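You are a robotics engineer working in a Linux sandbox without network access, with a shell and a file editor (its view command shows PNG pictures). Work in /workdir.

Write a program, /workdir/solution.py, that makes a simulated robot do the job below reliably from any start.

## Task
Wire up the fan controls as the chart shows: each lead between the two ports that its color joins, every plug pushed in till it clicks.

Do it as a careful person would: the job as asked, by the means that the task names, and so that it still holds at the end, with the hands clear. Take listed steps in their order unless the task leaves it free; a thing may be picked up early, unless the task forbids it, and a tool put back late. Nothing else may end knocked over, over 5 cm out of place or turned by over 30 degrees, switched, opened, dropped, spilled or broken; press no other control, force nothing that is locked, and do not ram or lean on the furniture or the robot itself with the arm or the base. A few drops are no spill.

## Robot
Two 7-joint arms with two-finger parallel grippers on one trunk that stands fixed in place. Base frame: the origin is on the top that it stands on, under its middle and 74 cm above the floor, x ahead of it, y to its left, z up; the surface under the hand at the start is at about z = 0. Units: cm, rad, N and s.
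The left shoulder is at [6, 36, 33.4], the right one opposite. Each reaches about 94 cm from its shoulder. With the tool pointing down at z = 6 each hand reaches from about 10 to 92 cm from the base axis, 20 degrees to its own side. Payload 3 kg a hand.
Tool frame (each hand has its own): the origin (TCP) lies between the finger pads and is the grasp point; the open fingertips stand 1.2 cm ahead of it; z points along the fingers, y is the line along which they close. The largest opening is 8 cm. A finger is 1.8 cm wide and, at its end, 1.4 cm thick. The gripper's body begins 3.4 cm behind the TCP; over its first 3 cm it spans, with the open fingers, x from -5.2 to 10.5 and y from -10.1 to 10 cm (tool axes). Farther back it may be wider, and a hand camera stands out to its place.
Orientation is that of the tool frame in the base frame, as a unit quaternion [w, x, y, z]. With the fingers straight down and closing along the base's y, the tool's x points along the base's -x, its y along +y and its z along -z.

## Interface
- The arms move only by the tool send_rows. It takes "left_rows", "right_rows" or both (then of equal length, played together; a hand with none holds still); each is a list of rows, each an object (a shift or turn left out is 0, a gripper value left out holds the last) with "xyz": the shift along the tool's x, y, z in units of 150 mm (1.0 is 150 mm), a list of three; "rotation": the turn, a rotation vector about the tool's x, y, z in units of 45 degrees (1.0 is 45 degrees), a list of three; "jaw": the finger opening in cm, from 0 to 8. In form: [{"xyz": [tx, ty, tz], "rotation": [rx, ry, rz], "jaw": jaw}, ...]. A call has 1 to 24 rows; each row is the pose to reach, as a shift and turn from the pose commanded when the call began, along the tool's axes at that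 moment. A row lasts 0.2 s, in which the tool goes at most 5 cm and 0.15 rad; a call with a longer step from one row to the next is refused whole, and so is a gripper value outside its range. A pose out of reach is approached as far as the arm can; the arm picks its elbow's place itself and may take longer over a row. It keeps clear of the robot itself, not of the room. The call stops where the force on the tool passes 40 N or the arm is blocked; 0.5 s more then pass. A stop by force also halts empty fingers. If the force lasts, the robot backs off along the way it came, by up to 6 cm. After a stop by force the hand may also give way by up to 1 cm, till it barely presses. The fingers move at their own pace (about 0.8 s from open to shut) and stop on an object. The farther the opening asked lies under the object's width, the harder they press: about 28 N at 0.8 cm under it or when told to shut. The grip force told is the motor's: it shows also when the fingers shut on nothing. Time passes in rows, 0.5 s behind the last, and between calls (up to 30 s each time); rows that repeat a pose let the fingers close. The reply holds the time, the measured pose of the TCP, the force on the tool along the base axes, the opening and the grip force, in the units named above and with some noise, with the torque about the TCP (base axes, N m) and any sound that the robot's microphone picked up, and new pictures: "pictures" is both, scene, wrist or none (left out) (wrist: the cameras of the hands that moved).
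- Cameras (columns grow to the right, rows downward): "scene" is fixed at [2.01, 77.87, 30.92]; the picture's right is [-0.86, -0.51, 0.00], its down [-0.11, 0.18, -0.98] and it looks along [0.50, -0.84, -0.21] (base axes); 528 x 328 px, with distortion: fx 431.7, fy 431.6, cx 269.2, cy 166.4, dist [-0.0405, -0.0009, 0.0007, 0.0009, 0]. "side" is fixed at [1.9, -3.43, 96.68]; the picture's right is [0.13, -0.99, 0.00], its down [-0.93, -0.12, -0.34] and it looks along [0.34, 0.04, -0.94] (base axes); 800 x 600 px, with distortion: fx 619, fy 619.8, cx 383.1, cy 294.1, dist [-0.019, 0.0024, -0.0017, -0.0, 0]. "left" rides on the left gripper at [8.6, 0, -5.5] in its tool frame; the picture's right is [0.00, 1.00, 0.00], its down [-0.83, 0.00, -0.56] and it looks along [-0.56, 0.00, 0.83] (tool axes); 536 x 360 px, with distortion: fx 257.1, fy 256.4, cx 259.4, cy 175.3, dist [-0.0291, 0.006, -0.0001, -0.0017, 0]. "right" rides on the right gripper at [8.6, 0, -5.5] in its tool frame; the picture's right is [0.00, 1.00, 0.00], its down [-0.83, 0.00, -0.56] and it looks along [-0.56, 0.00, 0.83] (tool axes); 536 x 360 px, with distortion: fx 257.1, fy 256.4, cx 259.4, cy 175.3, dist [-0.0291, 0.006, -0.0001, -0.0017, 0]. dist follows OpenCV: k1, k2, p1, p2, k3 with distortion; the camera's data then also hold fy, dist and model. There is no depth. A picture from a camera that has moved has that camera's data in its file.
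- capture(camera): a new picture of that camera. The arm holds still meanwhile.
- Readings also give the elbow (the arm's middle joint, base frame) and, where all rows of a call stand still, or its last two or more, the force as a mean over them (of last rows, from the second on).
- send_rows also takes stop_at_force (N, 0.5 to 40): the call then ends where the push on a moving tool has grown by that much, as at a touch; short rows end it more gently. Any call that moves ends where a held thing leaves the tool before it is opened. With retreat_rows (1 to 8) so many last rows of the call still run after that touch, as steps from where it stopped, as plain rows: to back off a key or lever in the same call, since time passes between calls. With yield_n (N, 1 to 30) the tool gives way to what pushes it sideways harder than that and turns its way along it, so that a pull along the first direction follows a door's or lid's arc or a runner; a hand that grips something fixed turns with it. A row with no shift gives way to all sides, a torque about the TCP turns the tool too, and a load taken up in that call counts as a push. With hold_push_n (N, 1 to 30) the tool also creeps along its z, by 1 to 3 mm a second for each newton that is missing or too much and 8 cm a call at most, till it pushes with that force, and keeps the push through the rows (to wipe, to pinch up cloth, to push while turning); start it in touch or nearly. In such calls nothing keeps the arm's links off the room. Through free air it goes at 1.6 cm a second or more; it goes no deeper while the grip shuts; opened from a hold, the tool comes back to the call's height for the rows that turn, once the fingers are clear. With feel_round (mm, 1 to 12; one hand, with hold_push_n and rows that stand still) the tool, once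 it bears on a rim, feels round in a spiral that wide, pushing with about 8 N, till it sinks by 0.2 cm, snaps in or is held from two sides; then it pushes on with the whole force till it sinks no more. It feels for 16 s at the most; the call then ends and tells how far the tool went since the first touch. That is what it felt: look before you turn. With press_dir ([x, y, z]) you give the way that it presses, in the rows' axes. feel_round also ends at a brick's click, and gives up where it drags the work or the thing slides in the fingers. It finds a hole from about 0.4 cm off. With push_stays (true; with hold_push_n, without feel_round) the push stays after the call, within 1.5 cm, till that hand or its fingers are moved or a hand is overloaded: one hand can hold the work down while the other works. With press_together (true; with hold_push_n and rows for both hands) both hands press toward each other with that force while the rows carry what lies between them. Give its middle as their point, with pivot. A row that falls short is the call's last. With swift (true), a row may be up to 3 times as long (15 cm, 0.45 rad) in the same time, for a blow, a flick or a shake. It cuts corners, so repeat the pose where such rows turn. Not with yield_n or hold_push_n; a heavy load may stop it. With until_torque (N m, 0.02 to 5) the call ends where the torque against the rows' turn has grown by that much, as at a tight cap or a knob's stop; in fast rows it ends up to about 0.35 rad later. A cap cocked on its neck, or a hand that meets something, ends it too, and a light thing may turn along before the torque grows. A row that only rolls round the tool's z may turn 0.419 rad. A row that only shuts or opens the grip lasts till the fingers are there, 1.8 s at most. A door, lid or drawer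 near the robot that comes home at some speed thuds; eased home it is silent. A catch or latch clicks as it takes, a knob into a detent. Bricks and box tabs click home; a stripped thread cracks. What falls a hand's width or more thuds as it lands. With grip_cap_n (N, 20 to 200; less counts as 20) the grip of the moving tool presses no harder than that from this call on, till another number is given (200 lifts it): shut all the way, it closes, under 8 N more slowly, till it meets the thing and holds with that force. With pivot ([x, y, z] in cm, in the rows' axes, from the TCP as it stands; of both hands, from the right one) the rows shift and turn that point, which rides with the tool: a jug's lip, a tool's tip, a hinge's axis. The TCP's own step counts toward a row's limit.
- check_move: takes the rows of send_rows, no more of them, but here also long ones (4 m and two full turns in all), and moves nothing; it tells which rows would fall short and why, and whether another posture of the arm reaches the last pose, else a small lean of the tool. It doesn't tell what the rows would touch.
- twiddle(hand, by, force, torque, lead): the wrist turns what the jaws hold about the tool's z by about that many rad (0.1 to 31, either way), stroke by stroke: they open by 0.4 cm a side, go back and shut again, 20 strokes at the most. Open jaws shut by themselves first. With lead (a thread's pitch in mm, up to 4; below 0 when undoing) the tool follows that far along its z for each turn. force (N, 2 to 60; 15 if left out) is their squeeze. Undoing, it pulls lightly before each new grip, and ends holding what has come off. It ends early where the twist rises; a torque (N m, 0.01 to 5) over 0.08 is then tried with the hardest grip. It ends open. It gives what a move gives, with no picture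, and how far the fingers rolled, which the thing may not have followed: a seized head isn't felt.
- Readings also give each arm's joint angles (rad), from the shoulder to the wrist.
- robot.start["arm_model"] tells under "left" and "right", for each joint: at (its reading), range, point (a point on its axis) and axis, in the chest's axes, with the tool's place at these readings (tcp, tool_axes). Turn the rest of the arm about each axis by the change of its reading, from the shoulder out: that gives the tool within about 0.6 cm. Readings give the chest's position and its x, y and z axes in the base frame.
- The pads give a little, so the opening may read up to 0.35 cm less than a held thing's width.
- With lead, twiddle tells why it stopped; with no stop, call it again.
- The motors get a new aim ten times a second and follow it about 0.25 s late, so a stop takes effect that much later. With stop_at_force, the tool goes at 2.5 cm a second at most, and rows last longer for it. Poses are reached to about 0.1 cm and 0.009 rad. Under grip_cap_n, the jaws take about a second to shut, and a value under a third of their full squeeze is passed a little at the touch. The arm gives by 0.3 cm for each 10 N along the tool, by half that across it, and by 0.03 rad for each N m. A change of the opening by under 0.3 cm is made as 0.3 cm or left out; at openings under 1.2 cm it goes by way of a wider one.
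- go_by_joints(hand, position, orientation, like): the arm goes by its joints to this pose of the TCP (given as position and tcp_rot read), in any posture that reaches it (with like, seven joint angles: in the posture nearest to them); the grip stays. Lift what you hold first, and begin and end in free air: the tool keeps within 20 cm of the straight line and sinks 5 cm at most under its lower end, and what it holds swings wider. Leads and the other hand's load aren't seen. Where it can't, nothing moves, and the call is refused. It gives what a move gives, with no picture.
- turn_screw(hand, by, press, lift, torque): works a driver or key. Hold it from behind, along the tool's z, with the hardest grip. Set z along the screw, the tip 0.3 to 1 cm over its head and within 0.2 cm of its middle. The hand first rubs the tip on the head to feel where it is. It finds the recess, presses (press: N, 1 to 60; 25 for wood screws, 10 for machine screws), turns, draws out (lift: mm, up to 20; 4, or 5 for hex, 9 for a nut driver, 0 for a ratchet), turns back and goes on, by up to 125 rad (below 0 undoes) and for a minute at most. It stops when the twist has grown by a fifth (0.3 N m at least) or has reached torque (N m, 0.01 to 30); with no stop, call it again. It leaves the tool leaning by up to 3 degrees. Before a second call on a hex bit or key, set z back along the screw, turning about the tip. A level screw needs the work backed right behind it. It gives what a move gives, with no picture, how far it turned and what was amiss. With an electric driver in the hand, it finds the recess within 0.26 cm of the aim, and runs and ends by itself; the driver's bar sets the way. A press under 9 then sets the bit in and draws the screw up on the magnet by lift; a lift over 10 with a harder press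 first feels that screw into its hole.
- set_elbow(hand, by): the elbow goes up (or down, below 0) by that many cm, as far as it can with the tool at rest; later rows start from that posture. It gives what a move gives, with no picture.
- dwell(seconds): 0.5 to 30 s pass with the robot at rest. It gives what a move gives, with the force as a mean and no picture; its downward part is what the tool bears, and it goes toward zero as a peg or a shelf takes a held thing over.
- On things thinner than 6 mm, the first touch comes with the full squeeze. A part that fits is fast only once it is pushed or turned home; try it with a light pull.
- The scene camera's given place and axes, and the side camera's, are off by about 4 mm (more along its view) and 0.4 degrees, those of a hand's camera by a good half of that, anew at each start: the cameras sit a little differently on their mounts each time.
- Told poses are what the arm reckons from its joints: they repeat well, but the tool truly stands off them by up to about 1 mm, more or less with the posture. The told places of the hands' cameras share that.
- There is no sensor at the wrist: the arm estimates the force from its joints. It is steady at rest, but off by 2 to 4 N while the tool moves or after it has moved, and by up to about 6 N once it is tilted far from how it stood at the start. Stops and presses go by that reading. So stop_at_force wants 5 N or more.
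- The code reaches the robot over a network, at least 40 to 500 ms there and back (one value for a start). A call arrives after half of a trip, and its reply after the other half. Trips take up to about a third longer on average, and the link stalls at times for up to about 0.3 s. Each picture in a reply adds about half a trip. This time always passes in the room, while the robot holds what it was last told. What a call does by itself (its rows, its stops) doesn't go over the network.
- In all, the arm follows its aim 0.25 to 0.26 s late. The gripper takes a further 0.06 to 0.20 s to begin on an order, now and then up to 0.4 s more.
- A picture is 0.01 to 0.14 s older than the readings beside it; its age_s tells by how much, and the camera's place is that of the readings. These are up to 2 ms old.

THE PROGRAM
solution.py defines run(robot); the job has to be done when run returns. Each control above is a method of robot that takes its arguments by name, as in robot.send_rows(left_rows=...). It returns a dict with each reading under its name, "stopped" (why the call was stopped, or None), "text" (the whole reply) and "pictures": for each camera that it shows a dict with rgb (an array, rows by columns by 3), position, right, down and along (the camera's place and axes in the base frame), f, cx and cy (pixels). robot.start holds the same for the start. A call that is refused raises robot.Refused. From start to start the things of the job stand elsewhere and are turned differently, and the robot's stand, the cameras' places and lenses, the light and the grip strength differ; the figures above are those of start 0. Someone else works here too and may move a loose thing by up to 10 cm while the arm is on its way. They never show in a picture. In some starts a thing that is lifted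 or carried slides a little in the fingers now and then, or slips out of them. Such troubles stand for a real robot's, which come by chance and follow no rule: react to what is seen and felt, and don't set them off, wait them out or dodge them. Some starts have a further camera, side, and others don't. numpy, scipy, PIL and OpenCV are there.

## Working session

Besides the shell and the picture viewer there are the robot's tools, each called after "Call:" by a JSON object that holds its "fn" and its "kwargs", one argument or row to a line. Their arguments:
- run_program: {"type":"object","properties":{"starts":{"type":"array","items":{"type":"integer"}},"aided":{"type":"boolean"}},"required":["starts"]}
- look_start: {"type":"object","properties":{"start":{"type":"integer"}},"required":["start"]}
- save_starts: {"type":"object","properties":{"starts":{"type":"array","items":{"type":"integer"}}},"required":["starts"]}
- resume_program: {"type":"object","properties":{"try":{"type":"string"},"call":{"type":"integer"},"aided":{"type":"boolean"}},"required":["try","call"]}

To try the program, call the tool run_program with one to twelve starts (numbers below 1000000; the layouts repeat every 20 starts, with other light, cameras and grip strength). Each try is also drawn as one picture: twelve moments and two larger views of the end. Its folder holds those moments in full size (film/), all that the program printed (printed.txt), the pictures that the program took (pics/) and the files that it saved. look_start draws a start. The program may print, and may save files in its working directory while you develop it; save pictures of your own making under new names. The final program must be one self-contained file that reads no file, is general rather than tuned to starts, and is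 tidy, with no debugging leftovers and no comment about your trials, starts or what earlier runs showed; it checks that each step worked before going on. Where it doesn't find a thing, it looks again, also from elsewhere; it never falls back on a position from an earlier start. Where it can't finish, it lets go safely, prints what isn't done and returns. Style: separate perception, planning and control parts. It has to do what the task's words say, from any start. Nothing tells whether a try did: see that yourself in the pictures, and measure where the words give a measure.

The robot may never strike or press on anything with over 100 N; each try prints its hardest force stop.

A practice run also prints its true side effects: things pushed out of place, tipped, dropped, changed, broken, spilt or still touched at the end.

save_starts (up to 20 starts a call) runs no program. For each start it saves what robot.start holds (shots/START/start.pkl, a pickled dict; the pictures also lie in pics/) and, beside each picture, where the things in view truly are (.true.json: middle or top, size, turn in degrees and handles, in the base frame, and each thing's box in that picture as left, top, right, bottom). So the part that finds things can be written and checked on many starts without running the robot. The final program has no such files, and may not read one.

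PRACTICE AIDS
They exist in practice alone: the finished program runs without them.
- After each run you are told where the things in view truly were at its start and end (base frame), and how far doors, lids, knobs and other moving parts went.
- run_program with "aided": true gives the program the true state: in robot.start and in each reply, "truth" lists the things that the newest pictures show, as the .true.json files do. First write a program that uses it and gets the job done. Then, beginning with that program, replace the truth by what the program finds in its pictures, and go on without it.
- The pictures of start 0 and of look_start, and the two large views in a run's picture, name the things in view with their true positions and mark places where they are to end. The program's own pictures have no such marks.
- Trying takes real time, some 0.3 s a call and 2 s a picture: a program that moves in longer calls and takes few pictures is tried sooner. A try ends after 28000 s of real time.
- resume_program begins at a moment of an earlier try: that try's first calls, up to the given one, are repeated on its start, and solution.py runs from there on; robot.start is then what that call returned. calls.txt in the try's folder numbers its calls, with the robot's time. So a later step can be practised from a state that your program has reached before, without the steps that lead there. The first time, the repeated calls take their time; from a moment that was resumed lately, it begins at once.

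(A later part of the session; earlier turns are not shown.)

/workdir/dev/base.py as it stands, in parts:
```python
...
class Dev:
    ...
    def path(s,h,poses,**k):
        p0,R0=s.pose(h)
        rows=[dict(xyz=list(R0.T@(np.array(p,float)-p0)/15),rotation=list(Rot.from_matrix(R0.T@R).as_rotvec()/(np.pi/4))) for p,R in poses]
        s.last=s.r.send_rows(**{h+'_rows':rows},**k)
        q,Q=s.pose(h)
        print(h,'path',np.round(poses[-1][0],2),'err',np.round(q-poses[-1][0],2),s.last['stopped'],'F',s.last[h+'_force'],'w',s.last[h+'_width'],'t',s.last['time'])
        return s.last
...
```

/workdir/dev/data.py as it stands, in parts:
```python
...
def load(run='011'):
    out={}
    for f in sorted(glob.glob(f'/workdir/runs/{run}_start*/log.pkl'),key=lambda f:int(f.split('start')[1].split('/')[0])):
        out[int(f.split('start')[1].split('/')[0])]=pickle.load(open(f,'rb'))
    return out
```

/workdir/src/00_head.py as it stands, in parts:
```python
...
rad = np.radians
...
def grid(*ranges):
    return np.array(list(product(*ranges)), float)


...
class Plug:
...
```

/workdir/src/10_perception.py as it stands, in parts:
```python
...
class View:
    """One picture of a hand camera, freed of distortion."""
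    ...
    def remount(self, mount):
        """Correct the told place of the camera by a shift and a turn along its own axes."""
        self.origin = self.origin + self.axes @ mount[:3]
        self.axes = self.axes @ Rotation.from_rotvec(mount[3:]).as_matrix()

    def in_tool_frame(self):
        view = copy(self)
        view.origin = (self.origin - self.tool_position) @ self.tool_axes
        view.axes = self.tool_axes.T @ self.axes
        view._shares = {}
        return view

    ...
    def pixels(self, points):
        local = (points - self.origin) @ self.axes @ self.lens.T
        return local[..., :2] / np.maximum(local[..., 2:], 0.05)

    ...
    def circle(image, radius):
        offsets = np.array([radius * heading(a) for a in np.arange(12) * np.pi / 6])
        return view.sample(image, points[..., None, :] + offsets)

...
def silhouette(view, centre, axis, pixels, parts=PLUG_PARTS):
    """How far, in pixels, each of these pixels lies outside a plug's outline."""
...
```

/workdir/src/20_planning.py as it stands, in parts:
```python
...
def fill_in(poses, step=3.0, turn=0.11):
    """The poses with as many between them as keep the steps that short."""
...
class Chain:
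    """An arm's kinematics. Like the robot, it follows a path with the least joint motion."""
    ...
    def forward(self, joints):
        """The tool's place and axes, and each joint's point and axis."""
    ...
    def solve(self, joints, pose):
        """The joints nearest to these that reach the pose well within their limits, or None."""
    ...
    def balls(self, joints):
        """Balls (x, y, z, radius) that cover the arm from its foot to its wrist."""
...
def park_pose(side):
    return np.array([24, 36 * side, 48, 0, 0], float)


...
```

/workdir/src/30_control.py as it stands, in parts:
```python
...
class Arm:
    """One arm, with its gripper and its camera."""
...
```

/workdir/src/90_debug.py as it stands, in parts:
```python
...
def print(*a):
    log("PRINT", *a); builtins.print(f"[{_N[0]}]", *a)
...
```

```bash
cd /workdir && cat runs/012_start0/dbg.txt | head -30; head -70 runs/012_start12/dbg.txt | cut -c1-260; tail -8 runs/012_start0/calls.txt | cut -c1-300
```

```text
[16] camera left [0.13 0.11 0.04] [ 0.04 -0.02 -0.04] [ 25.93  26.66  25.96 -24.45  38.77 -26.45] pads 13246
[33] camera right [-0.06  0.12  0.43] [-0.18  0.04  0.07] [ 26.06  26.55  26.08 -24.41  38.86 -26.44] pads 4995
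[39] SURVEY right t=76 cpu 4.2 filled [] chart [53.8  11.04] -1.1 views [35, 37, 39]
[39]     red [45.19 25.66  0.56] yaw 83 dip 7 m 0.92
[39]     red [ 42.08 -10.36   0.52] yaw -94 dip -2 m 0.90
[39]     black [48.84 17.95  0.42] yaw 102 dip -5 m 0.89
[39]     black [ 57.6  -16.65   0.75] yaw -89 dip -4 m 0.88
[39]     blue [35.36 23.11  0.42] yaw 88 dip 10 m 0.85
[39]     blue [ 33.04 -13.09   0.35] yaw -94 dip 8 m 0.81
[39]     green [37.5  16.97  0.49] yaw 93 dip 7 m 0.88
[39]     green [ 39.07 -19.27   0.49] yaw -87 dip 7 m 0.88
[39]     yellow [ 44.13 -17.78   0.51] yaw -91 dip -6 m 0.88
[39]     yellow [45.02 18.37  0.6 ] yaw 90 dip -4 m 0.82
[39] MOVE cpu 2.1 left cost 0.6 blue [ 33.04 -13.09   0.35] yaw -94 dip 8 m 0.81 -> port 4 towards [35.36 23.11  0.  ] by None
[40]    heard None stopped stopped in row 17 (right hand): the arm was blocked; the commanded pose is now the measured one
[40] PRINT Stopped: the right arm was held up: stopped in row 17 (right hand): the arm was blocked; the commanded pose is now the measured one
[42]    heard None stopped stopped in row 2 (right hand): the arm was blocked; the commanded pose is now the measured one
[42] Traceback (most recent call last):
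  File "solution.py", line 1484, in run
    try: _run(_Robot(robot))
         ~~~~^^^^^^^^^^^^^^^
  File "solution.py", line 1412, in run
    job.park(job.arm)
    ~~~~~~~~^^^^^^^^^
  File "solution.py", line 1189, in park
    arm.follow(path or arm.mover.route(self.room(arm), goal, 8)[0] or [up, goal], 8)
    ~~~~~~~~~~^^^^^^^^^^^^^^^^^^^^^^^^^^^^^^^^^^^^^^^^^^^^^^^^^^^^^^^^^^^^^^^^^^^^^^
  File "solution.py", line 1128, in follow
    raise Setback(f"the {self.hand} arm was held up: {stopped or 'it fell short'}")
<run_path>.Setback: the right arm was held up: stopped in row 2 (right hand): the arm was blocked; the commanded pose is now the measured one
[16] camera left [ 0.02 -0.25  0.65] [-0.06  0.16 -0.06] [ 25.95  26.49  26.05 -24.46  38.83 -26.42] pads 10918
[33] camera right [ 0.01  0.04 -0.01] [-0.04 -0.2  -0.19] [ 25.87  26.68  25.85 -24.36  38.65 -26.37] pads 5343
[39] SURVEY right t=76 cpu 5.5 filled [] chart [52.62 -0.42] -1.2 views [35, 37, 39]
[39]     red [43.04 19.23  0.44] yaw 90 dip 1 m 0.89
[39]     red [ 42.77 -17.08   0.43] yaw -90 dip -2 m 0.89
[39]     black [49.7  19.37  0.26] yaw 89 dip 6 m 0.82
[39]     black [ 49.62 -16.97   0.54] yaw -89 dip 8 m 0.79
[39]     blue [33.78 19.32  0.43] yaw 89 dip 3 m 0.89
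[39]     blue [ 32.5  -17.     0.37] yaw -92 dip 5 m 0.86
[39]     green [39.34 25.63  0.53] yaw 91 dip 4 m 0.92
[39]     green [ 40.06 -10.64   0.46] yaw -88 dip 4 m 0.89
[39]     yellow [46.09 19.3   0.4 ] yaw 90 dip -0 m 0.86
[39]     yellow [ 46.04 -16.93   0.55] yaw -91 dip -10 m 0.83
[39] MOVE cpu 3.2 right cost 0.8 blue [33.78 19.32  0.43] yaw 89 dip 3 m 0.89 -> port 3 towards [ 32.49 -16.97   0.  ] by None
[42]    refind blue [33.78 19.32  0.4 ] yaw 89 dip 2 m 0.90  err [-0.12  0.22 -0.2 ] true dip 0
[44]    refind blue [33.79 19.31  0.53] yaw 88 dip 3 m 0.93  err [-0.11  0.21 -0.07] true dip 0
[50]    hold [-1.08  0.15  1.63] tip [-3.32  0.16  2.15] th 77 m 0.95 w 1.17 pose [33.73 16.67 11.59] [88. 15.] dip 28  err [-0.1   0.7  -0.87] true dip 30
[53]    hold [-1.5   0.21  2.71] tip [-3.67  0.3   3.48] th 70 m 0.81 w 1.19 pose [30.84  7.48 13.35] [ 0. 77.] dip 83  err [-1.35  0.19 -1.64] true dip 89
[55]    hold [-1.15  0.21  2.02] tip [-3.37  0.28  2.61] th 75 m 0.86 w 1.19 pose [27.88  7.38  8.43] [-0. 71.] dip 85  err [-0.65  0.19 -1.23] true dip 85
[57]       push [-0.04 -0.01  0.12] [2.5 0.7 0.3] 1.19
[58]       push [-0.04 -0.   -0.01] [2.5 0.4 1.9] 1.19
[59]       push [-0.04  0.01 -0.01] [ 2.2 -0.9  7.7] 1.19
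[60]       push [-0.03  0.01 -0.02] [ 1.7 -2.5 14.4] 1.19
[61]       push [-0.02  0.02 -0.02] [ 1.5 -3.4 17.7] 1.19
[62]       push [-0.01  0.02 -0.02] [ 1.  -4.8 24.5] 1.17
[63]       push [-0.01  0.03 -0.03] [ 0.8 -5.5 28. ] 1.19
[64]       push [-0.    0.05 -0.03] [ 0.7 -6.9 34.7] 1.19
[65]       push [ 0.01  0.04 -0.02] [ 2.1 -7.3 38. ] 1.19
[66]    heard None stopped stopped in row 2 (right hand): the force on the tool passed its limit at 45 N (the readings are from after the stop); the commanded pose is now the me
[66]       push [ 0.01  0.04 -0.02] [2.9 0.  1.7] 1.19
[67]       push [ 0.02  0.04 -0.03] [ 2.7 -1.2  7.6] 1.19
[67] PRINT blue lead: the plug didn't click
[75] SURVEY right t=137 cpu 6.0 filled [] chart [52.56 -0.42] -1.1 views [71, 73, 75]
[75]     blue [23.58 12.44  3.88] yaw 25 dip -0 m 0.89
[75]     blue [ 32.19 -16.62   0.79] yaw -68 dip 22 m 0.88
[75] MOVE cpu 2.7 right cost 1.6 blue [23.58 12.44  3.88] yaw 25 dip -0 m 0.89 -> port 3 towards [ 32.19 -16.62   0.  ] by None
[77]    refind blue [23.59 12.44  3.88] yaw 26 dip 0 m 0.90  err [-0.11  0.14 -0.22] true dip 0
[79]    refind blue [23.61 12.45  4.  ] yaw 25 dip 4 m 0.93  err [-0.09  0.15 -0.1 ] true dip 0
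[85]    hold [-1.14  0.22  1.67] tip [-3.4   0.31  2.11] th 79 m 0.88 w 1.17 pose [21.26 11.37 14.96] [25. 15.] dip 26  err [ 0.37  0.45 -0.75] true dip 26
[87]    hold [-1.79  0.18  2.84] tip [-3.97  0.26  3.58] th 71 m 0.78 w 1.17 pose [30.92  7.37 13.38] [ 0. 79.] dip 82  err [-1.54  0.26 -1.61] true dip 89
[89]    hold [-1.43  0.19  2.02] tip [-3.7   0.25  2.34] th 82 m 0.87 w 1.17 pose [28.    7.37  8.7 ] [ 0. 71.] dip 79  err [-0.66  0.16 -1.2 ] true dip 82
[91]       push [0.05 0.02 0.1 ] [2.6 1.2 2.3] 1.17
[92]       push [0.06 0.03 0.09] [ 2.7 -0.3  9. ] 1.17
[93]       push [0.07 0.03 0.09] [ 2.6 -0.9 12.5] 1.17
[94]       push [0.08 0.03 0.09] [ 2.6 -2.3 19.3] 1.17
[95]       push [0.08 0.04 0.08] [ 2.6 -2.9 22.5] 1.17
[96]       push [0.09 0.05 0.08] [ 4.1 -3.8 28.9] 1.17
[97]       push [0.09 0.06 0.08] [ 4.2 -4.6 32.1] 1.17
[98]       push [0.1  0.07 0.07] [ 3.9 -6.1 38.4] 1.17
[99]    heard None stopped stopped in row 2 (right hand): the force on the tool passed its limit at 41 N (the readings are from after the stop); the commanded pose is now the me
[99]       push [0.08 0.07 0.05] [2.3 0.1 2.1] 1.17
[100]       push [0.09 0.07 0.05] [ 2.4 -0.3  4.7] 1.17
[101]       push [0.08 0.08 0.06] [ 2.1 -2.  11. ] 1.17
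[101] PRINT blue lead: the plug didn't click
[109] SURVEY right t=192 cpu 5.8 filled [] chart [52.56 -0.42] -1.1 views [105, 107, 109]
[109]     blue [24.77 10.06  3.88] yaw 15 dip -0 m 0.91
[109]     blue [ 33.58 -16.46   0.93] yaw -41 dip 27 m 0.87
[109] MOVE cpu 2.9 right cost 2.3 blue [24.77 10.06  3.88] yaw 15 dip -0 m 0.91 -> port 3 towards [ 33.58 -16.46   0.  ] by None
[111]    refind blue [24.81 10.08  3.87] yaw 16 dip 0 m 0.91  err [-0.19  0.18 -0.23] true dip 0
[113]    refind blue [24.88 10.11  3.91] yaw 15 dip 2 m 0.93  err [-0.12  0.21 -0.19] true dip 0
[119]    hold [-1.1   0.2   1.75] tip [-3.34  0.33  2.26] th 77 m 0.83 w 1.14 pose [22.3   9.38 14.95] [16. 15.] dip 28  err [ 0.44  0.34 -0.92] true dip 30
[121]    hold [-1.76  0.19  2.85] tip [-3.93  0.3   3.59] th 71 m 0.79 w 1.14 pose [31.06  7.36 13.48] [-0. 77.] dip 83  err [-1.42  0.25 -1.77] true dip 88
[123]    hold [-1.47  0.2   2.19] tip [-3.68  0.28  2.82] th 74 m 0.83 w 1.14 pose [27.94  7.34  8.64] [ 0. 71.] dip 87  err [-0.76  0.23 -1.35] true dip 86
[125]       push [ 0.03 -0.03  0.13] [1.8 0.  0. ] 1.14
[126]       push [ 0.06 -0.01 -0.11] [2.4 0.5 0.5] 1.14
[127]       push [ 0.05 -0.   -0.2 ] [2.3 0.4 1.6] 1.14
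[128]       push [ 0.06 -0.   -0.2 ] [ 2.  -0.2  4.7] 1.14
[129]       push [ 0.07  0.01 -0.2 ] [ 1.7 -1.6 11.3] 1.14
[130]       push [ 0.06  0.01 -0.2 ] [ 3.1 -1.9 14.4] 1.14
[131]       push [ 0.07  0.02 -0.21] [ 2.8 -3.4 21. ] 1.14
35 71.1 s capture
36 73.5 s send_rows
37 73.7 s capture
38 76.0 s send_rows
39 76.2 s capture
40 87.3 s send_rows
41 92.4 s send_rows
42 94.4 s send_rows
```

View /workdir/runs/012_start0/film.png

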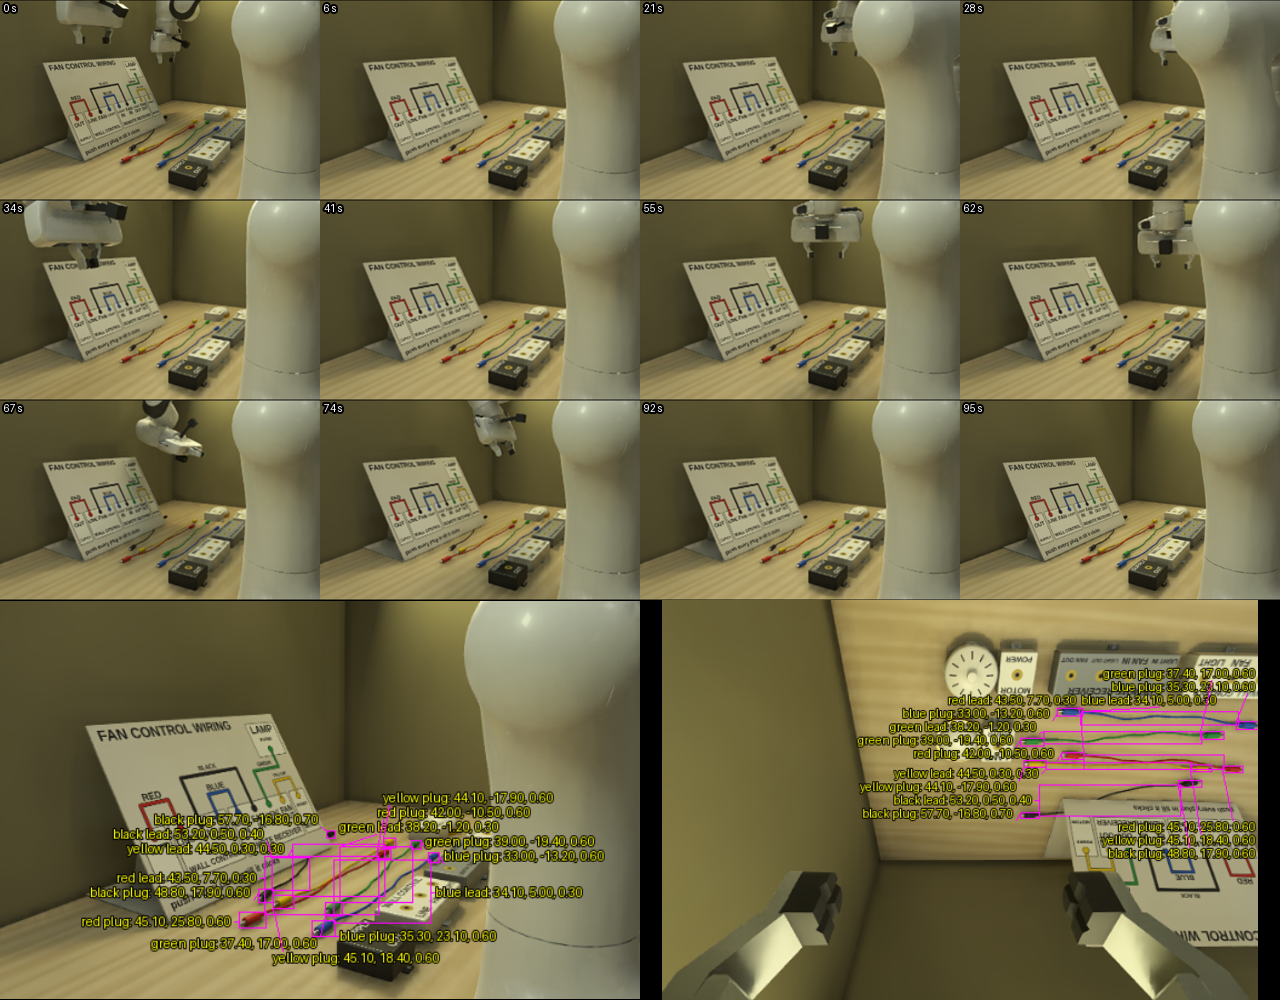

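```bash
cd /workdir && cat dev/lib.py dev/data.py tmp/c.py; ls runs/012_start12/pics | head -40; python - <<'E'
import pickle, numpy as np, cv2
d=pickle.load(open('runs/012_start12/dbg.pkl','rb'))
print(d['pics'][0].keys(), d['pics'][0]['pic'].keys())
ims=[]
for c in (33,50,53,55):
    im=cv2.imread(f'runs/012_start12/pics/{c:03d}_right.png')
    m=d['pads']['right'].astype(np.uint8)
    cs,_=cv2.findContours(m,cv2.RETR_LIST,cv2.CHAIN_APPROX_NONE)
    cv2.drawContours(im,cs,-1,(0,255,255),1)
    ims.append(im)
cv2.imwrite('tmp/a.png',np.vstack([np.hstack(ims[:2]),np.hstack(ims[2:])]))
E
```

```text
import sys,time,pickle,json,glob,os
sys.path.insert(0,'/workdir/dev')
exec(''.join(open('/workdir/src/'+f).read() for f in ('00_head.py','10_perception.py','20_planning.py','30_control.py')))
np.set_printoptions(precision=2,suppress=True,linewidth=220)
import pickle,glob,numpy as np
def load(run='011'):
    out={}
    for f in sorted(glob.glob(f'/workdir/runs/{run}_start*/log.pkl'),key=lambda f:int(f.split('start')[1].split('/')[0])):
        out[int(f.split('start')[1].split('/')[0])]=pickle.load(open(f,'rb'))
    return out
import sys,cv2,numpy as np
# out cols  file:x0,y0,x1,y1:scale ...
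out=sys.argv[1]; cols=int(sys.argv[2]); ims=[]
for a in sys.argv[3:]:
    f,b,sc=a.split(':'); x0,y0,x1,y1=map(int,b.split(',')); sc=float(sc)
    im=cv2.resize(cv2.imread(f)[y0:y1,x0:x1],None,fx=sc,fy=sc,interpolation=cv2.INTER_CUBIC); ims.append(im)
h=max(i.shape[0] for i in ims); w=max(i.shape[1] for i in ims)
rows=(len(ims)+cols-1)//cols; M=np.zeros((rows*h,cols*w,3),np.uint8)
for k,i in enumerate(ims): M[k//cols*h:k//cols*h+i.shape[0],k%cols*w:k%cols*w+i.shape[1]]=i
cv2.imwrite(out,M)
000_left.json
000_left.png
000_right.json
000_right.png
000_scene.json
000_scene.png
000_side.json
000_side.png
005_left.json
005_left.png
008_left.json
008_left.png
010_left.json
010_left.png
014_left.json
014_left.png
017_left.json
017_left.png
021_left.json
021_left.png
023_left.json
023_left.png
027_right.json
027_right.png
030_right.json
030_right.png
032_right.json
032_right.png
036_right.json
036_right.png
039_right.json
039_right.png
043_right.json
043_right.png
045_right.json
045_right.png
048_right.json
048_right.png
050_right.json
050_right.png
dict_keys(['call', 'pic', 'args', 'truth', 'hand', 'mount']) dict_keys(['position', 'right', 'down', 'along', 'f', 'cx', 'cy', 'fy', 'dist', 'model', 'age_s'])[ WARN:0@0.019] global loadsave.cpp:275 findDecoder imread_('runs/012_start12/pics/033_right.png'): can't open/read file: check file path/integrity
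[ WARN:0@0.029] global loadsave.cpp:275 findDecoder imread_('runs/012_start12/pics/053_right.png'): can't open/read file: check file path/integrity
[ WARN:0@0.029] global loadsave.cpp:275 findDecoder imread_('runs/012_start12/pics/055_right.png'): can't open/read file: check file path/integrity
Traceback (most recent call last):
  File "<stdin>", line 11, in <module>
ValueError: all the input arrays must have same number of dimensions, but the array at index 0 has 1 dimension(s) and the array at index 1 has 3 dimension(s)
```

View /workdir/tmp/a.png

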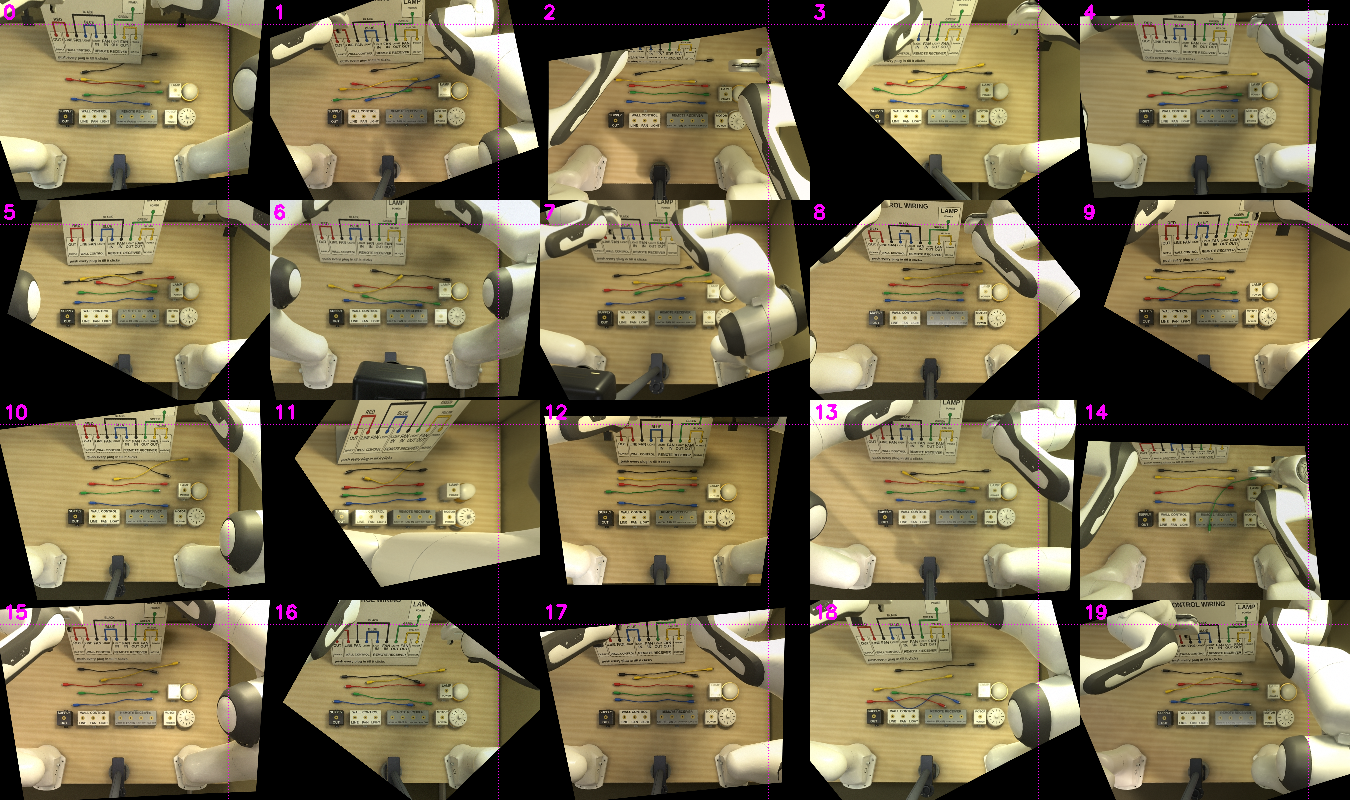

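```bash
cd /workdir && grep capture runs/012_start12/calls.txt | head -30 | awk '{printf $1" "}'; echo; ls runs/012_start12/pics/*.png | wc -l;  ls runs/012_start12/pics/*.png | xargs -n1 basename | tr '\n' ' '; python - <<'E'
import pickle
d=pickle.load(open('runs/012_start12/dbg.pkl','rb'))
print([p['call'] for p in d['pics']], len(d['pics']))
E
head -c 600 runs/012_start12/pics/005_left.json
```

```text
4 6 8 11 13 16 18 21 23 25 28 30 33 35 37 39 42 44 50 53 55 71 73 75 77 79 85 87 89 105 
79
000_left.png 000_right.png 000_scene.png 000_side.png 005_left.png 008_left.png 010_left.png 014_left.png 017_left.png 021_left.png 023_left.png 027_right.png 030_right.png 032_right.png 036_right.png 039_right.png 043_right.png 045_right.png 048_right.png 050_right.png 054_right.png 056_right.png 063_right.png 067_right.png 069_right.png 088_right.png 090_right.png 092_right.png 095_right.png 097_right.png 104_right.png 106_right.png 109_right.png 127_right.png 129_right.png 131_right.png 134_right.png 136_right.png 142_right.png 145_right.png 147_right.png 165_right.png 167_right.png 169_right.png 172_right.png 174_right.png 180_right.png 183_right.png 185_right.png 202_right.png 204_right.png 206_right.png 210_right.png 212_right.png 219_right.png 222_right.png 224_right.png 227_left.png 230_left.png 236_left.png 239_left.png 241_left.png 259_left.png 261_left.png 263_left.png 268_right.png 270_right.png 276_right.png 279_right.png 281_right.png 298_right.png 300_right.png 303_right.png 312_right.png 314_right.png 316_right.png 325_right.png 327_right.png 329_right.png [4, 6, 8, 11, 13, 16, 18, 21, 23, 25, 28, 30, 33, 35, 37, 39, 42, 44, 50, 53, 55, 71, 73, 75, 77, 79, 85, 87, 89, 105, 107, 109, 111, 113, 119, 121, 123, 139, 141, 143, 145, 147, 153, 155, 157, 173, 175, 177,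 180, 182, 189, 191, 193, 196, 198, 204, 207, 209, 225, 227, 229, 233, 235, 241, 244, 246, 262, 264, 266, 274, 276, 278, 286, 288, 290] 75
{"position": [42.02, 20.03, 37.98], "right": [0.0019, 1.0, 0.0055], "down": [1.0, -0.002, 0.0059], "along": [0.0059, 0.0055, -1.0], "f": 257.1, "cx": 259.4, "cy": 175.3, "fy": 256.4, "dist": [-0.0291, 0.006, -0.0001, -0.0017, 0], "model": "radial", "age_s": 0.018}
```

```bash
cd /workdir && cat > dev/runlib.py <<'E'
from lib import *
class Run:
    def __init__(s, name):
        s.dir='/workdir/runs/'+name
        s.d=pickle.load(open(s.dir+'/dbg.pkl','rb'))
        files=sorted([f for f in glob.glob(s.dir+'/pics/*.png') if not os.path.basename(f).startswith('000')], key=lambda f:int(os.path.basename(f).split('_')[0]))
        s.pics={}
        for p,f in zip(s.d['pics'],files): p['file']=f; s.pics[p['call']]=p
        s.states={q['call']:q for q in s.d['states']}
    def bgr(s,c): return cv2.imread(s.pics[c]['file'])
    def view(s,c):
        p=s.pics[c]; v=View(dict(p['pic'],rgb=s.bgr(c)[...,::-1]),*p['args'])
        if p['mount'] is not None: v.remount(p['mount'])
        v.call=c
        return v
    def und(s,c):
        p=s.pics[c]['pic']; K=np.array([[p['f'],0,p['cx']],[0,p['fy'],p['cy']],[0,0,1]])
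        return cv2.undistort(s.bgr(c),K,np.array(p['dist'],float))
    def truth(s,c,colour,near):
        T=[t for t in s.pics[c]['truth'] if t['name']==colour+' plug']
        return min(T,key=lambda t:np.linalg.norm(np.array(t['centre'])-near)) if T else None
def mosaic(ims,cols,out='/workdir/tmp/a.png',scale=1):
    ims=[cv2.resize(i,None,fx=scale,fy=scale,interpolation=cv2.INTER_AREA if scale<1 else cv2.INTER_CUBIC) for i in ims]
    h=max(i.shape[0] for i in ims); w=max(i.shape[1] for i in ims)
    rows=(len(ims)+cols-1)//cols; M=np.zeros((rows*h,cols*w,3),np.uint8)
    for k,i in enumerate(ims): M[k//cols*h:k//cols*h+i.shape[0],k%cols*w:k%cols*w+i.shape[1]]=i
    cv2.imwrite(out,M)
def contour(im,mask,col):
    cs,_=cv2.findContours(mask.astype(np.uint8),cv2.RETR_LIST,cv2.CHAIN_APPROX_NONE); cv2.drawContours(im,cs,-1,col,1)
def label(im,t): cv2.putText(im,str(t),(4,16),cv2.FONT_HERSHEY_SIMPLEX,0.55,(255,0,255),2); return im
if __name__=='__main__':
    r=Run(sys.argv[1]); cols=int(sys.argv[2]); sc=float(sys.argv[3])
    mosaic([label(r.bgr(int(c)),c) for c in sys.argv[4:]],cols,scale=sc)
E
cd dev && python - <<'E'
from runlib import *
r=Run('012_start12')
ims=[]
for c in (33,50,53,55):
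    im=r.und(c); contour(im,r.d['pads']['right'],(0,255,255)); ims.append(label(im,c))
mosaic(ims,2,scale=1.2)
E
```

```text
(no output)
```

View /workdir/tmp/a.png

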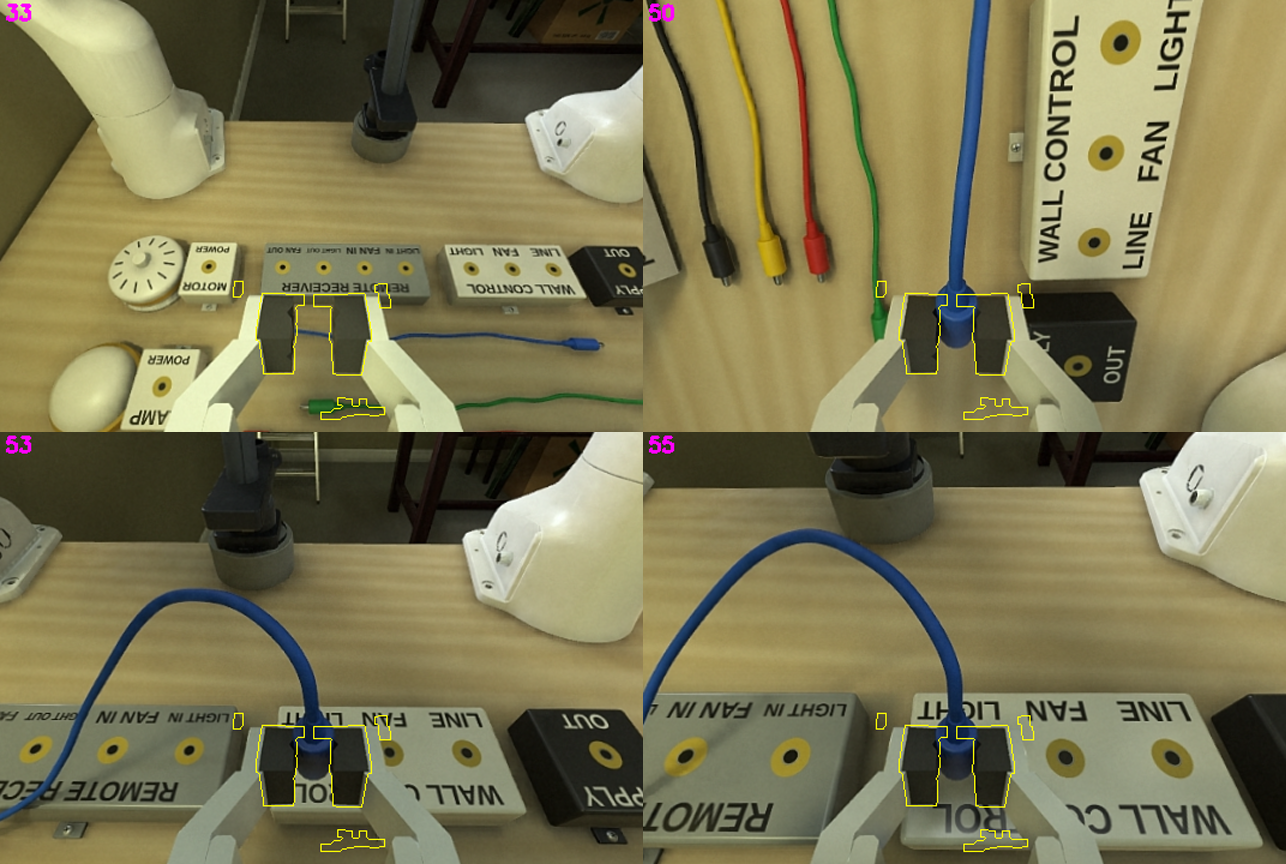

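```bash
cd /workdir/dev && grep -n "hold" ../runs/012_start12/dbg.txt | awk '{printf $1" "}'; echo; cat > th.py <<'E'
from runlib import *
import re
def holds(r):
    out=[]; colour=None
    for l in open(r.dir+'/dbg.txt'):
        m=re.match(r'\[(\d+)\]\s+refind (\w+)',l)
        if m: colour=m[2]
        m=re.match(r'\[(\d+)\]\s+hold',l)
        if m: out.append((int(m[1]),colour))
    return out
def true_hold(r,c,colour):
    pos,axes=r.pics[c]['args'][:2]
    t=r.truth(c,colour,pos)
    if t is None: return None
    cen=(np.array(t['centre'])-pos)@axes
    lean=np.arctan2(axes[2,0],-axes[2,2]); dip=rad(90-t.get('tilt',0))
    th=lean+np.pi/2-dip
    return Plug(colour,cen,np.array([-np.sin(th),0,np.cos(th)])),t
if __name__=='__main__':
    r=Run(sys.argv[1]); ims=[]
    for c,colour in holds(r):
        h=true_hold(r,c,colour)
        if h is None: continue
        h,t=h
        print(c,colour,h.centre,'th %.0f'%np.degrees(np.arctan2(-h.axis[0],h.axis[2])),'rear',h.rear,'tip',h.tip)
        v=r.view(c).in_tool_frame(); im=r.und(c)
        x0,y0,S=215,205,3
        im=cv2.resize(im[y0:y0+110,x0:x0+90],None,fx=S,fy=S,interpolation=cv2.INTER_CUBIC)
        im=(255*(im/255)**0.7).astype(np.uint8)
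        px=np.dstack(np.meshgrid((np.arange(90*S)+.5)/S-.5+x0,(np.arange(110*S)+.5)/S-.5+y0)).reshape(-1,2)
        s=silhouette(v,h.centre,h.axis,px).reshape(110*S,90*S)
        contour(im,s<0,(0,255,255)); ims.append(label(im,c))
    print(t)
    mosaic(ims[:15],5)
E
python th.py 012_start12
```

```text
17:[50] 18:[53] 19:[55] 39:[85] 40:[87] 41:[89] 61:[119] 62:[121] 63:[123] 83:[153] 84:[155] 85:[157] 110:[204] 111:[207] 112:[209] 132:[241] 133:[244] 134:[246] 
50 blue [-0.18  0.03  0.98] th 75 rear [1.07 0.03 0.63] tip [-2.4   0.03  1.58]
53 blue [-0.22  0.02  1.02] th 78 rear [1.05 0.02 0.74] tip [-2.47  0.02  1.51]
55 blue [-0.21  0.02  1.01] th 76 rear [1.05 0.02 0.68] tip [-2.44  0.02  1.58]
85 blue [-0.44 -0.03  1.08] th 79 rear [ 0.84 -0.03  0.84] tip [-2.7  -0.03  1.52]
87 blue [-0.5  -0.07  1.03] th 80 rear [ 0.79 -0.07  0.81] tip [-2.76 -0.07  1.42]
89 blue [-0.5   0.03  1.01] th 79 rear [0.77 0.03 0.77] tip [-2.77  0.03  1.43]
119 blue [-0.37 -0.01  0.99] th 75 rear [ 0.89 -0.01  0.65] tip [-2.59 -0.01  1.59]
121 blue [-0.35 -0.06  1.07] th 79 rear [ 0.93 -0.06  0.82] tip [-2.61 -0.06  1.5 ]
123 blue [-0.43 -0.04  1.03] th 75 rear [ 0.83 -0.04  0.7 ] tip [-2.65 -0.04  1.62]
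153 blue [-0.34  0.02  1.01] th 75 rear [0.92 0.02 0.67] tip [-2.56  0.02  1.61]
155 blue [-0.38 -0.06  1.04] th 74 rear [ 0.87 -0.06  0.68] tip [-2.59 -0.06  1.66]
157 blue [-0.4   0.01  1.04] th 75 rear [0.85 0.01 0.7 ] tip [-2.62  0.01  1.64]
204 green [-0.39 -0.05  0.93] th 77 rear [ 0.88 -0.05  0.63] tip [-2.63 -0.05  1.46]
207 green [-0.36 -0.03  0.95] th 85 rear [ 0.94 -0.03  0.84] tip [-2.65 -0.03  1.13]
209 green [-0.4  -0.08  0.91] th 92 rear [ 0.9  -0.08  0.95] tip [-2.7  -0.08  0.85]
241 red [-0.31 -0.05  0.96] th 75 rear [ 0.94 -0.05  0.63] tip [-2.53 -0.05  1.55]
244 red [-0.29  0.03  0.96] th 77 rear [0.98 0.03 0.67] tip [-2.53  0.03  1.48]
246 red [-0.29 -0.02  1.05] th 76 rear [ 0.97 -0.02  0.73] tip [-2.52 -0.02  1.61]
{'name': 'red plug', 'centre': [26.3, 17.4, 6.7], 'size': [1.3, 1.3, 4.6], 'yaw': -178.0, 'tilt': 1, 'foot_top_z': [4.4, 9.0]}
```

View /workdir/tmp/a.png

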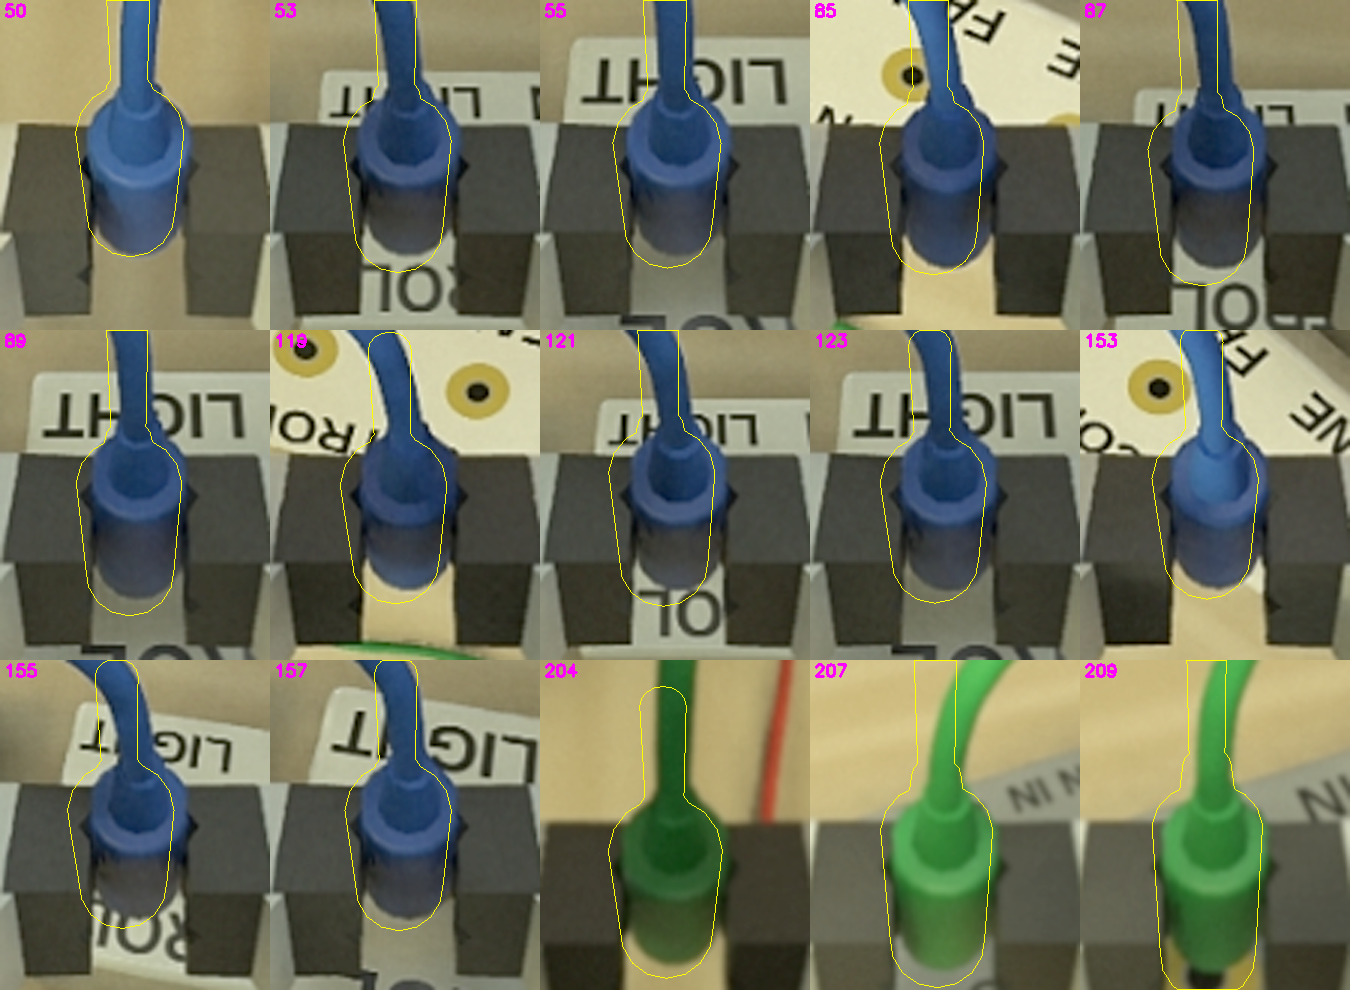

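```bash
cd /workdir/dev && python - <<'E'
from runlib import *
r=Run('012_start0'); st=r.states[39]; R=st['readings']
start=pickle.load(open('/workdir/shots/0/start.pkl','rb'))
ch=Chain(start,'right'); print(ch.limits.T)
print('rest',st['rest'])
q=np.array(R['right_joint angles']); print(q,R['right_position'],R['right_elbow'])
class J: pass
j=J(); j.readings=dict(start); j.readings.update(R); a=Arm(j,'right')
up=a.pose; up[2]=max(up[2],36)
path=fill_in([a.pose,up,park_pose(-1)],4,0.11)[1:]
for i,p in enumerate(path):
    q2=ch.solve(q,p)
    if q2 is None: print(i,'none'); break
    q=q2; print(i,p,q,ch.forward(q)[2][3], (ch.balls(q)[:,1]-ch.balls(q)[:,3]).min())
E
tail -3 ../runs/012_start0/calls.txt; ls ../runs/012_start0 ../runs/012_start0/film; grep -n "MOVE\|SURVEY\|PRINT\|MISSING" ../runs/012_start12/dbg.txt | tail -14 | cut -c1-200
```

```text
[[-2.86 -1.73 -2.86  0.1  -2.86 -0.58 -3.65]
 [ 2.86  1.73  2.86  3.04  2.86  3.12  2.08]]
rest {'left': array([ 0.07, -1.21, -0.03,  2.56, -0.03,  1.78,  0.05]), 'right': array([ 0.12, -1.21, -0.05,  2.56, -0.05,  1.79,  0.09])}
[0.5  0.54 0.34 1.48 0.38 1.41 1.05] [45.81, 15.55, 28.6] [24.82, -22.6, 56.49]
0 [45.81 15.55 32.3  -0.35  0.6 ] [0.5  0.51 0.34 1.44 0.38 1.48 1.08] [ 24.18 -23.04  57.23] -46.9976
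1 [45.81 15.55 36.   -0.35  0.6 ] [0.49 0.49 0.34 1.38 0.38 1.55 1.11] [ 23.84 -23.24  57.59] -46.9976
2 [44.36 12.11 36.8  -0.33  0.56] [0.46 0.36 0.34 1.54 0.38 1.52 1.06] [ 21.19 -25.41  60.29] -46.9976
3 [42.9   8.68 37.6  -0.3   0.52] [0.43 0.23 0.33 1.68 0.37 1.51 1.  ] [ 18.34 -27.34  62.36] -46.9976
4 [41.45  5.24 38.4  -0.28  0.48] [0.41 0.11 0.33 1.81 0.37 1.5  0.94] [ 15.25 -29.14  63.95] -46.9976
5 [39.99  1.8  39.2  -0.26  0.44] [ 0.39 -0.01  0.31  1.92  0.36  1.5   0.88] [ 11.98 -30.83  65.07] -46.9976
6 [38.54 -1.63 40.   -0.23  0.4 ] [ 0.37 -0.13  0.3   2.02  0.35  1.51  0.83] [  8.6  -32.42  65.74] -46.9976
7 [37.09 -5.07 40.8  -0.21  0.36] [ 0.36 -0.25  0.27  2.12  0.33  1.52  0.77] [  5.16 -33.94  65.96] -46.9976
8 [35.63 -8.51 41.6  -0.19  0.32] [ 0.35 -0.37  0.25  2.2   0.31  1.53  0.71] [  1.73 -35.41  65.75] -46.9976
9 [ 34.18 -11.94  42.4   -0.16   0.28] [ 0.34 -0.48  0.22  2.28  0.28  1.56  0.65] [ -1.65 -36.84  65.11] -46.9976
10 [ 32.72 -15.38  43.2   -0.14   0.24] [ 0.33 -0.6   0.18  2.35  0.24  1.58  0.59] [ -4.93 -38.21  64.07] -48.23298695344066
11 [ 31.27 -18.82  44.    -0.12   0.2 ] [ 0.33 -0.71  0.14  2.41  0.2   1.61  0.53] [ -8.05 -39.51  62.64] -49.62425523040768
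12 [ 29.82 -22.25  44.8   -0.09   0.16] [ 0.32 -0.82  0.1   2.46  0.15  1.64  0.47] [-10.97 -40.71  60.87] -50.90679049586853
13 [ 28.36 -25.69  45.6   -0.07   0.12] [ 0.31 -0.93  0.05  2.51  0.09  1.68  0.41] [-13.63 -41.77  58.81] -52.04559700333488
14 [ 26.91 -29.13  46.4   -0.05   0.08] [ 0.29 -1.04  0.    2.54  0.03  1.72  0.34] [-15.99 -42.69  56.56] -53.01387801672544
15 [ 25.45 -32.56  47.2   -0.02   0.04] [ 0.28 -1.13 -0.06  2.56 -0.04  1.76  0.28] [-18.02 -43.44  54.19] -53.80411447356037
16 [ 24. -36.  48.   0.   0.] [ 0.27 -1.22 -0.11  2.56 -0.11  1.8   0.21] [-19.68 -44.06  51.83] -54.43527985091521
40 87.3 s send_rows
41 92.4 s send_rows
42 94.4 s send_rows
../runs/012_start0:
calls.txt
dbg.pkl
dbg.txt
film
film.png
pics
printed.txt
solution.py

../runs/012_start0/film:
00_0s.png
01_6s.png
02_21s.png
03_28s.png
04_34s.png
05_41s.png
06_55s.png
07_62s.png
08_67s.png
09_74s.png
10_92s.png
11_95s.png
102:[177] MOVE cpu 2.6 right cost 3.1 red [43.02 19.24  0.42] yaw 90 dip -0 m 0.90 -> port 1 towards [37.02 -5.27  0.  ] by None
105:[185] PRINT red lead: the fingers came down on something
106:[193] SURVEY right t=333 cpu 4.3 filled [] chart [52.5  -0.34] -1.3 views [189, 191, 193]
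107:[193] MOVE cpu 1.8 left cost 3.7 green [ 40.07 -10.65   0.49] yaw -88 dip 4 m 0.91 -> port 6 towards [34.82 13.52  0.  ] by None
125:[221] PRINT green lead: the plug didn't click
126:[229] SURVEY left t=393 cpu 5.1 filled [] chart [52.73 -0.34] -0.9 views [225, 227, 229]
129:[229] MOVE cpu 2.4 right cost 3.1 red [43.11 19.08  0.39] yaw 89 dip 5 m 0.91 -> port 1 towards [37.07 -5.24  0.  ] by None
147:[258] PRINT red lead: the plug didn't click
148:[266] SURVEY right t=456 cpu 6.5 filled [] chart [52.56 -0.42] -1.2 views [262, 264, 266]
151:[266] MOVE cpu 2.6 right cost 2.4 red [38.02 -6.07  0.43] yaw -43 dip -0 m 0.90 -> push [2.89 3.11] [47.13  0.  ]
152:[278] SURVEY right t=486 cpu 3.7 filled [] chart [52.56 -0.34] -1.2 views [274, 276, 278]
154:[278] MOVE cpu 4.3 right cost 2.7 yellow [ 45.87 -16.94   0.48] yaw -91 dip -10 m 0.82 -> push [-4.25  0.07] [359.05   0.  ]
155:[290] SURVEY right t=515 cpu 4.7 filled [] chart [52.5  -0.42] -1.1 views [286, 288, 290]
157:[290] MOVE cpu 5.0 left cost 2.9 green [ 16.58 -14.7    0.55] yaw -79 dip -1 m 0.91 -> push [-2.7  -0.53] [-168.93  -12.  ]
```

```bash
cd /workdir/dev && python - <<'E'
from runlib import *
ims=[]
for name in ('012_start0','012_start12'):
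  r=Run(name)
  for calls in ((4,6,8,11,13),(21,23,25,28,30)):
    V=[r.view(c) for c in calls]
    m=np.max([v.value/np.median(v.value) for v in V],axis=0)
    im=cv2.cvtColor(np.clip(m*130,0,255).astype(np.uint8),cv2.COLOR_GRAY2BGR)
    S=4; 
    v=V[0].in_tool_frame(); print(v.origin, v.axes[:,2], r.pics[calls[0]]['args'][2])
    big=cv2.resize(im,None,fx=S,fy=S,interpolation=cv2.INTER_CUBIC)
    for p in grid((-0.9,0.9),(-4,4,-4.9,4.9),(1.2,0,-1.2)):
        u=(v.pixels(p)+.5)*S-.5; cv2.circle(big,tuple(u.round().astype(int)),2,(0,0,255),-1)
    ims+= [big[225*S:335*S,95*S:175*S],big[225*S:335*S,345*S:425*S]]
mosaic(ims,4)
E
```

```text
[ 8.56  0.03 -5.4 ] [-0.56  0.    0.83] 8.0
[ 8.48  0.05 -5.46] [-0.56  0.    0.83] 8.0
[ 8.53 -0.05 -5.45] [-0.56  0.    0.83] 8.01
[ 8.59  0.08 -5.33] [-0.56  0.    0.83] 8.01
```

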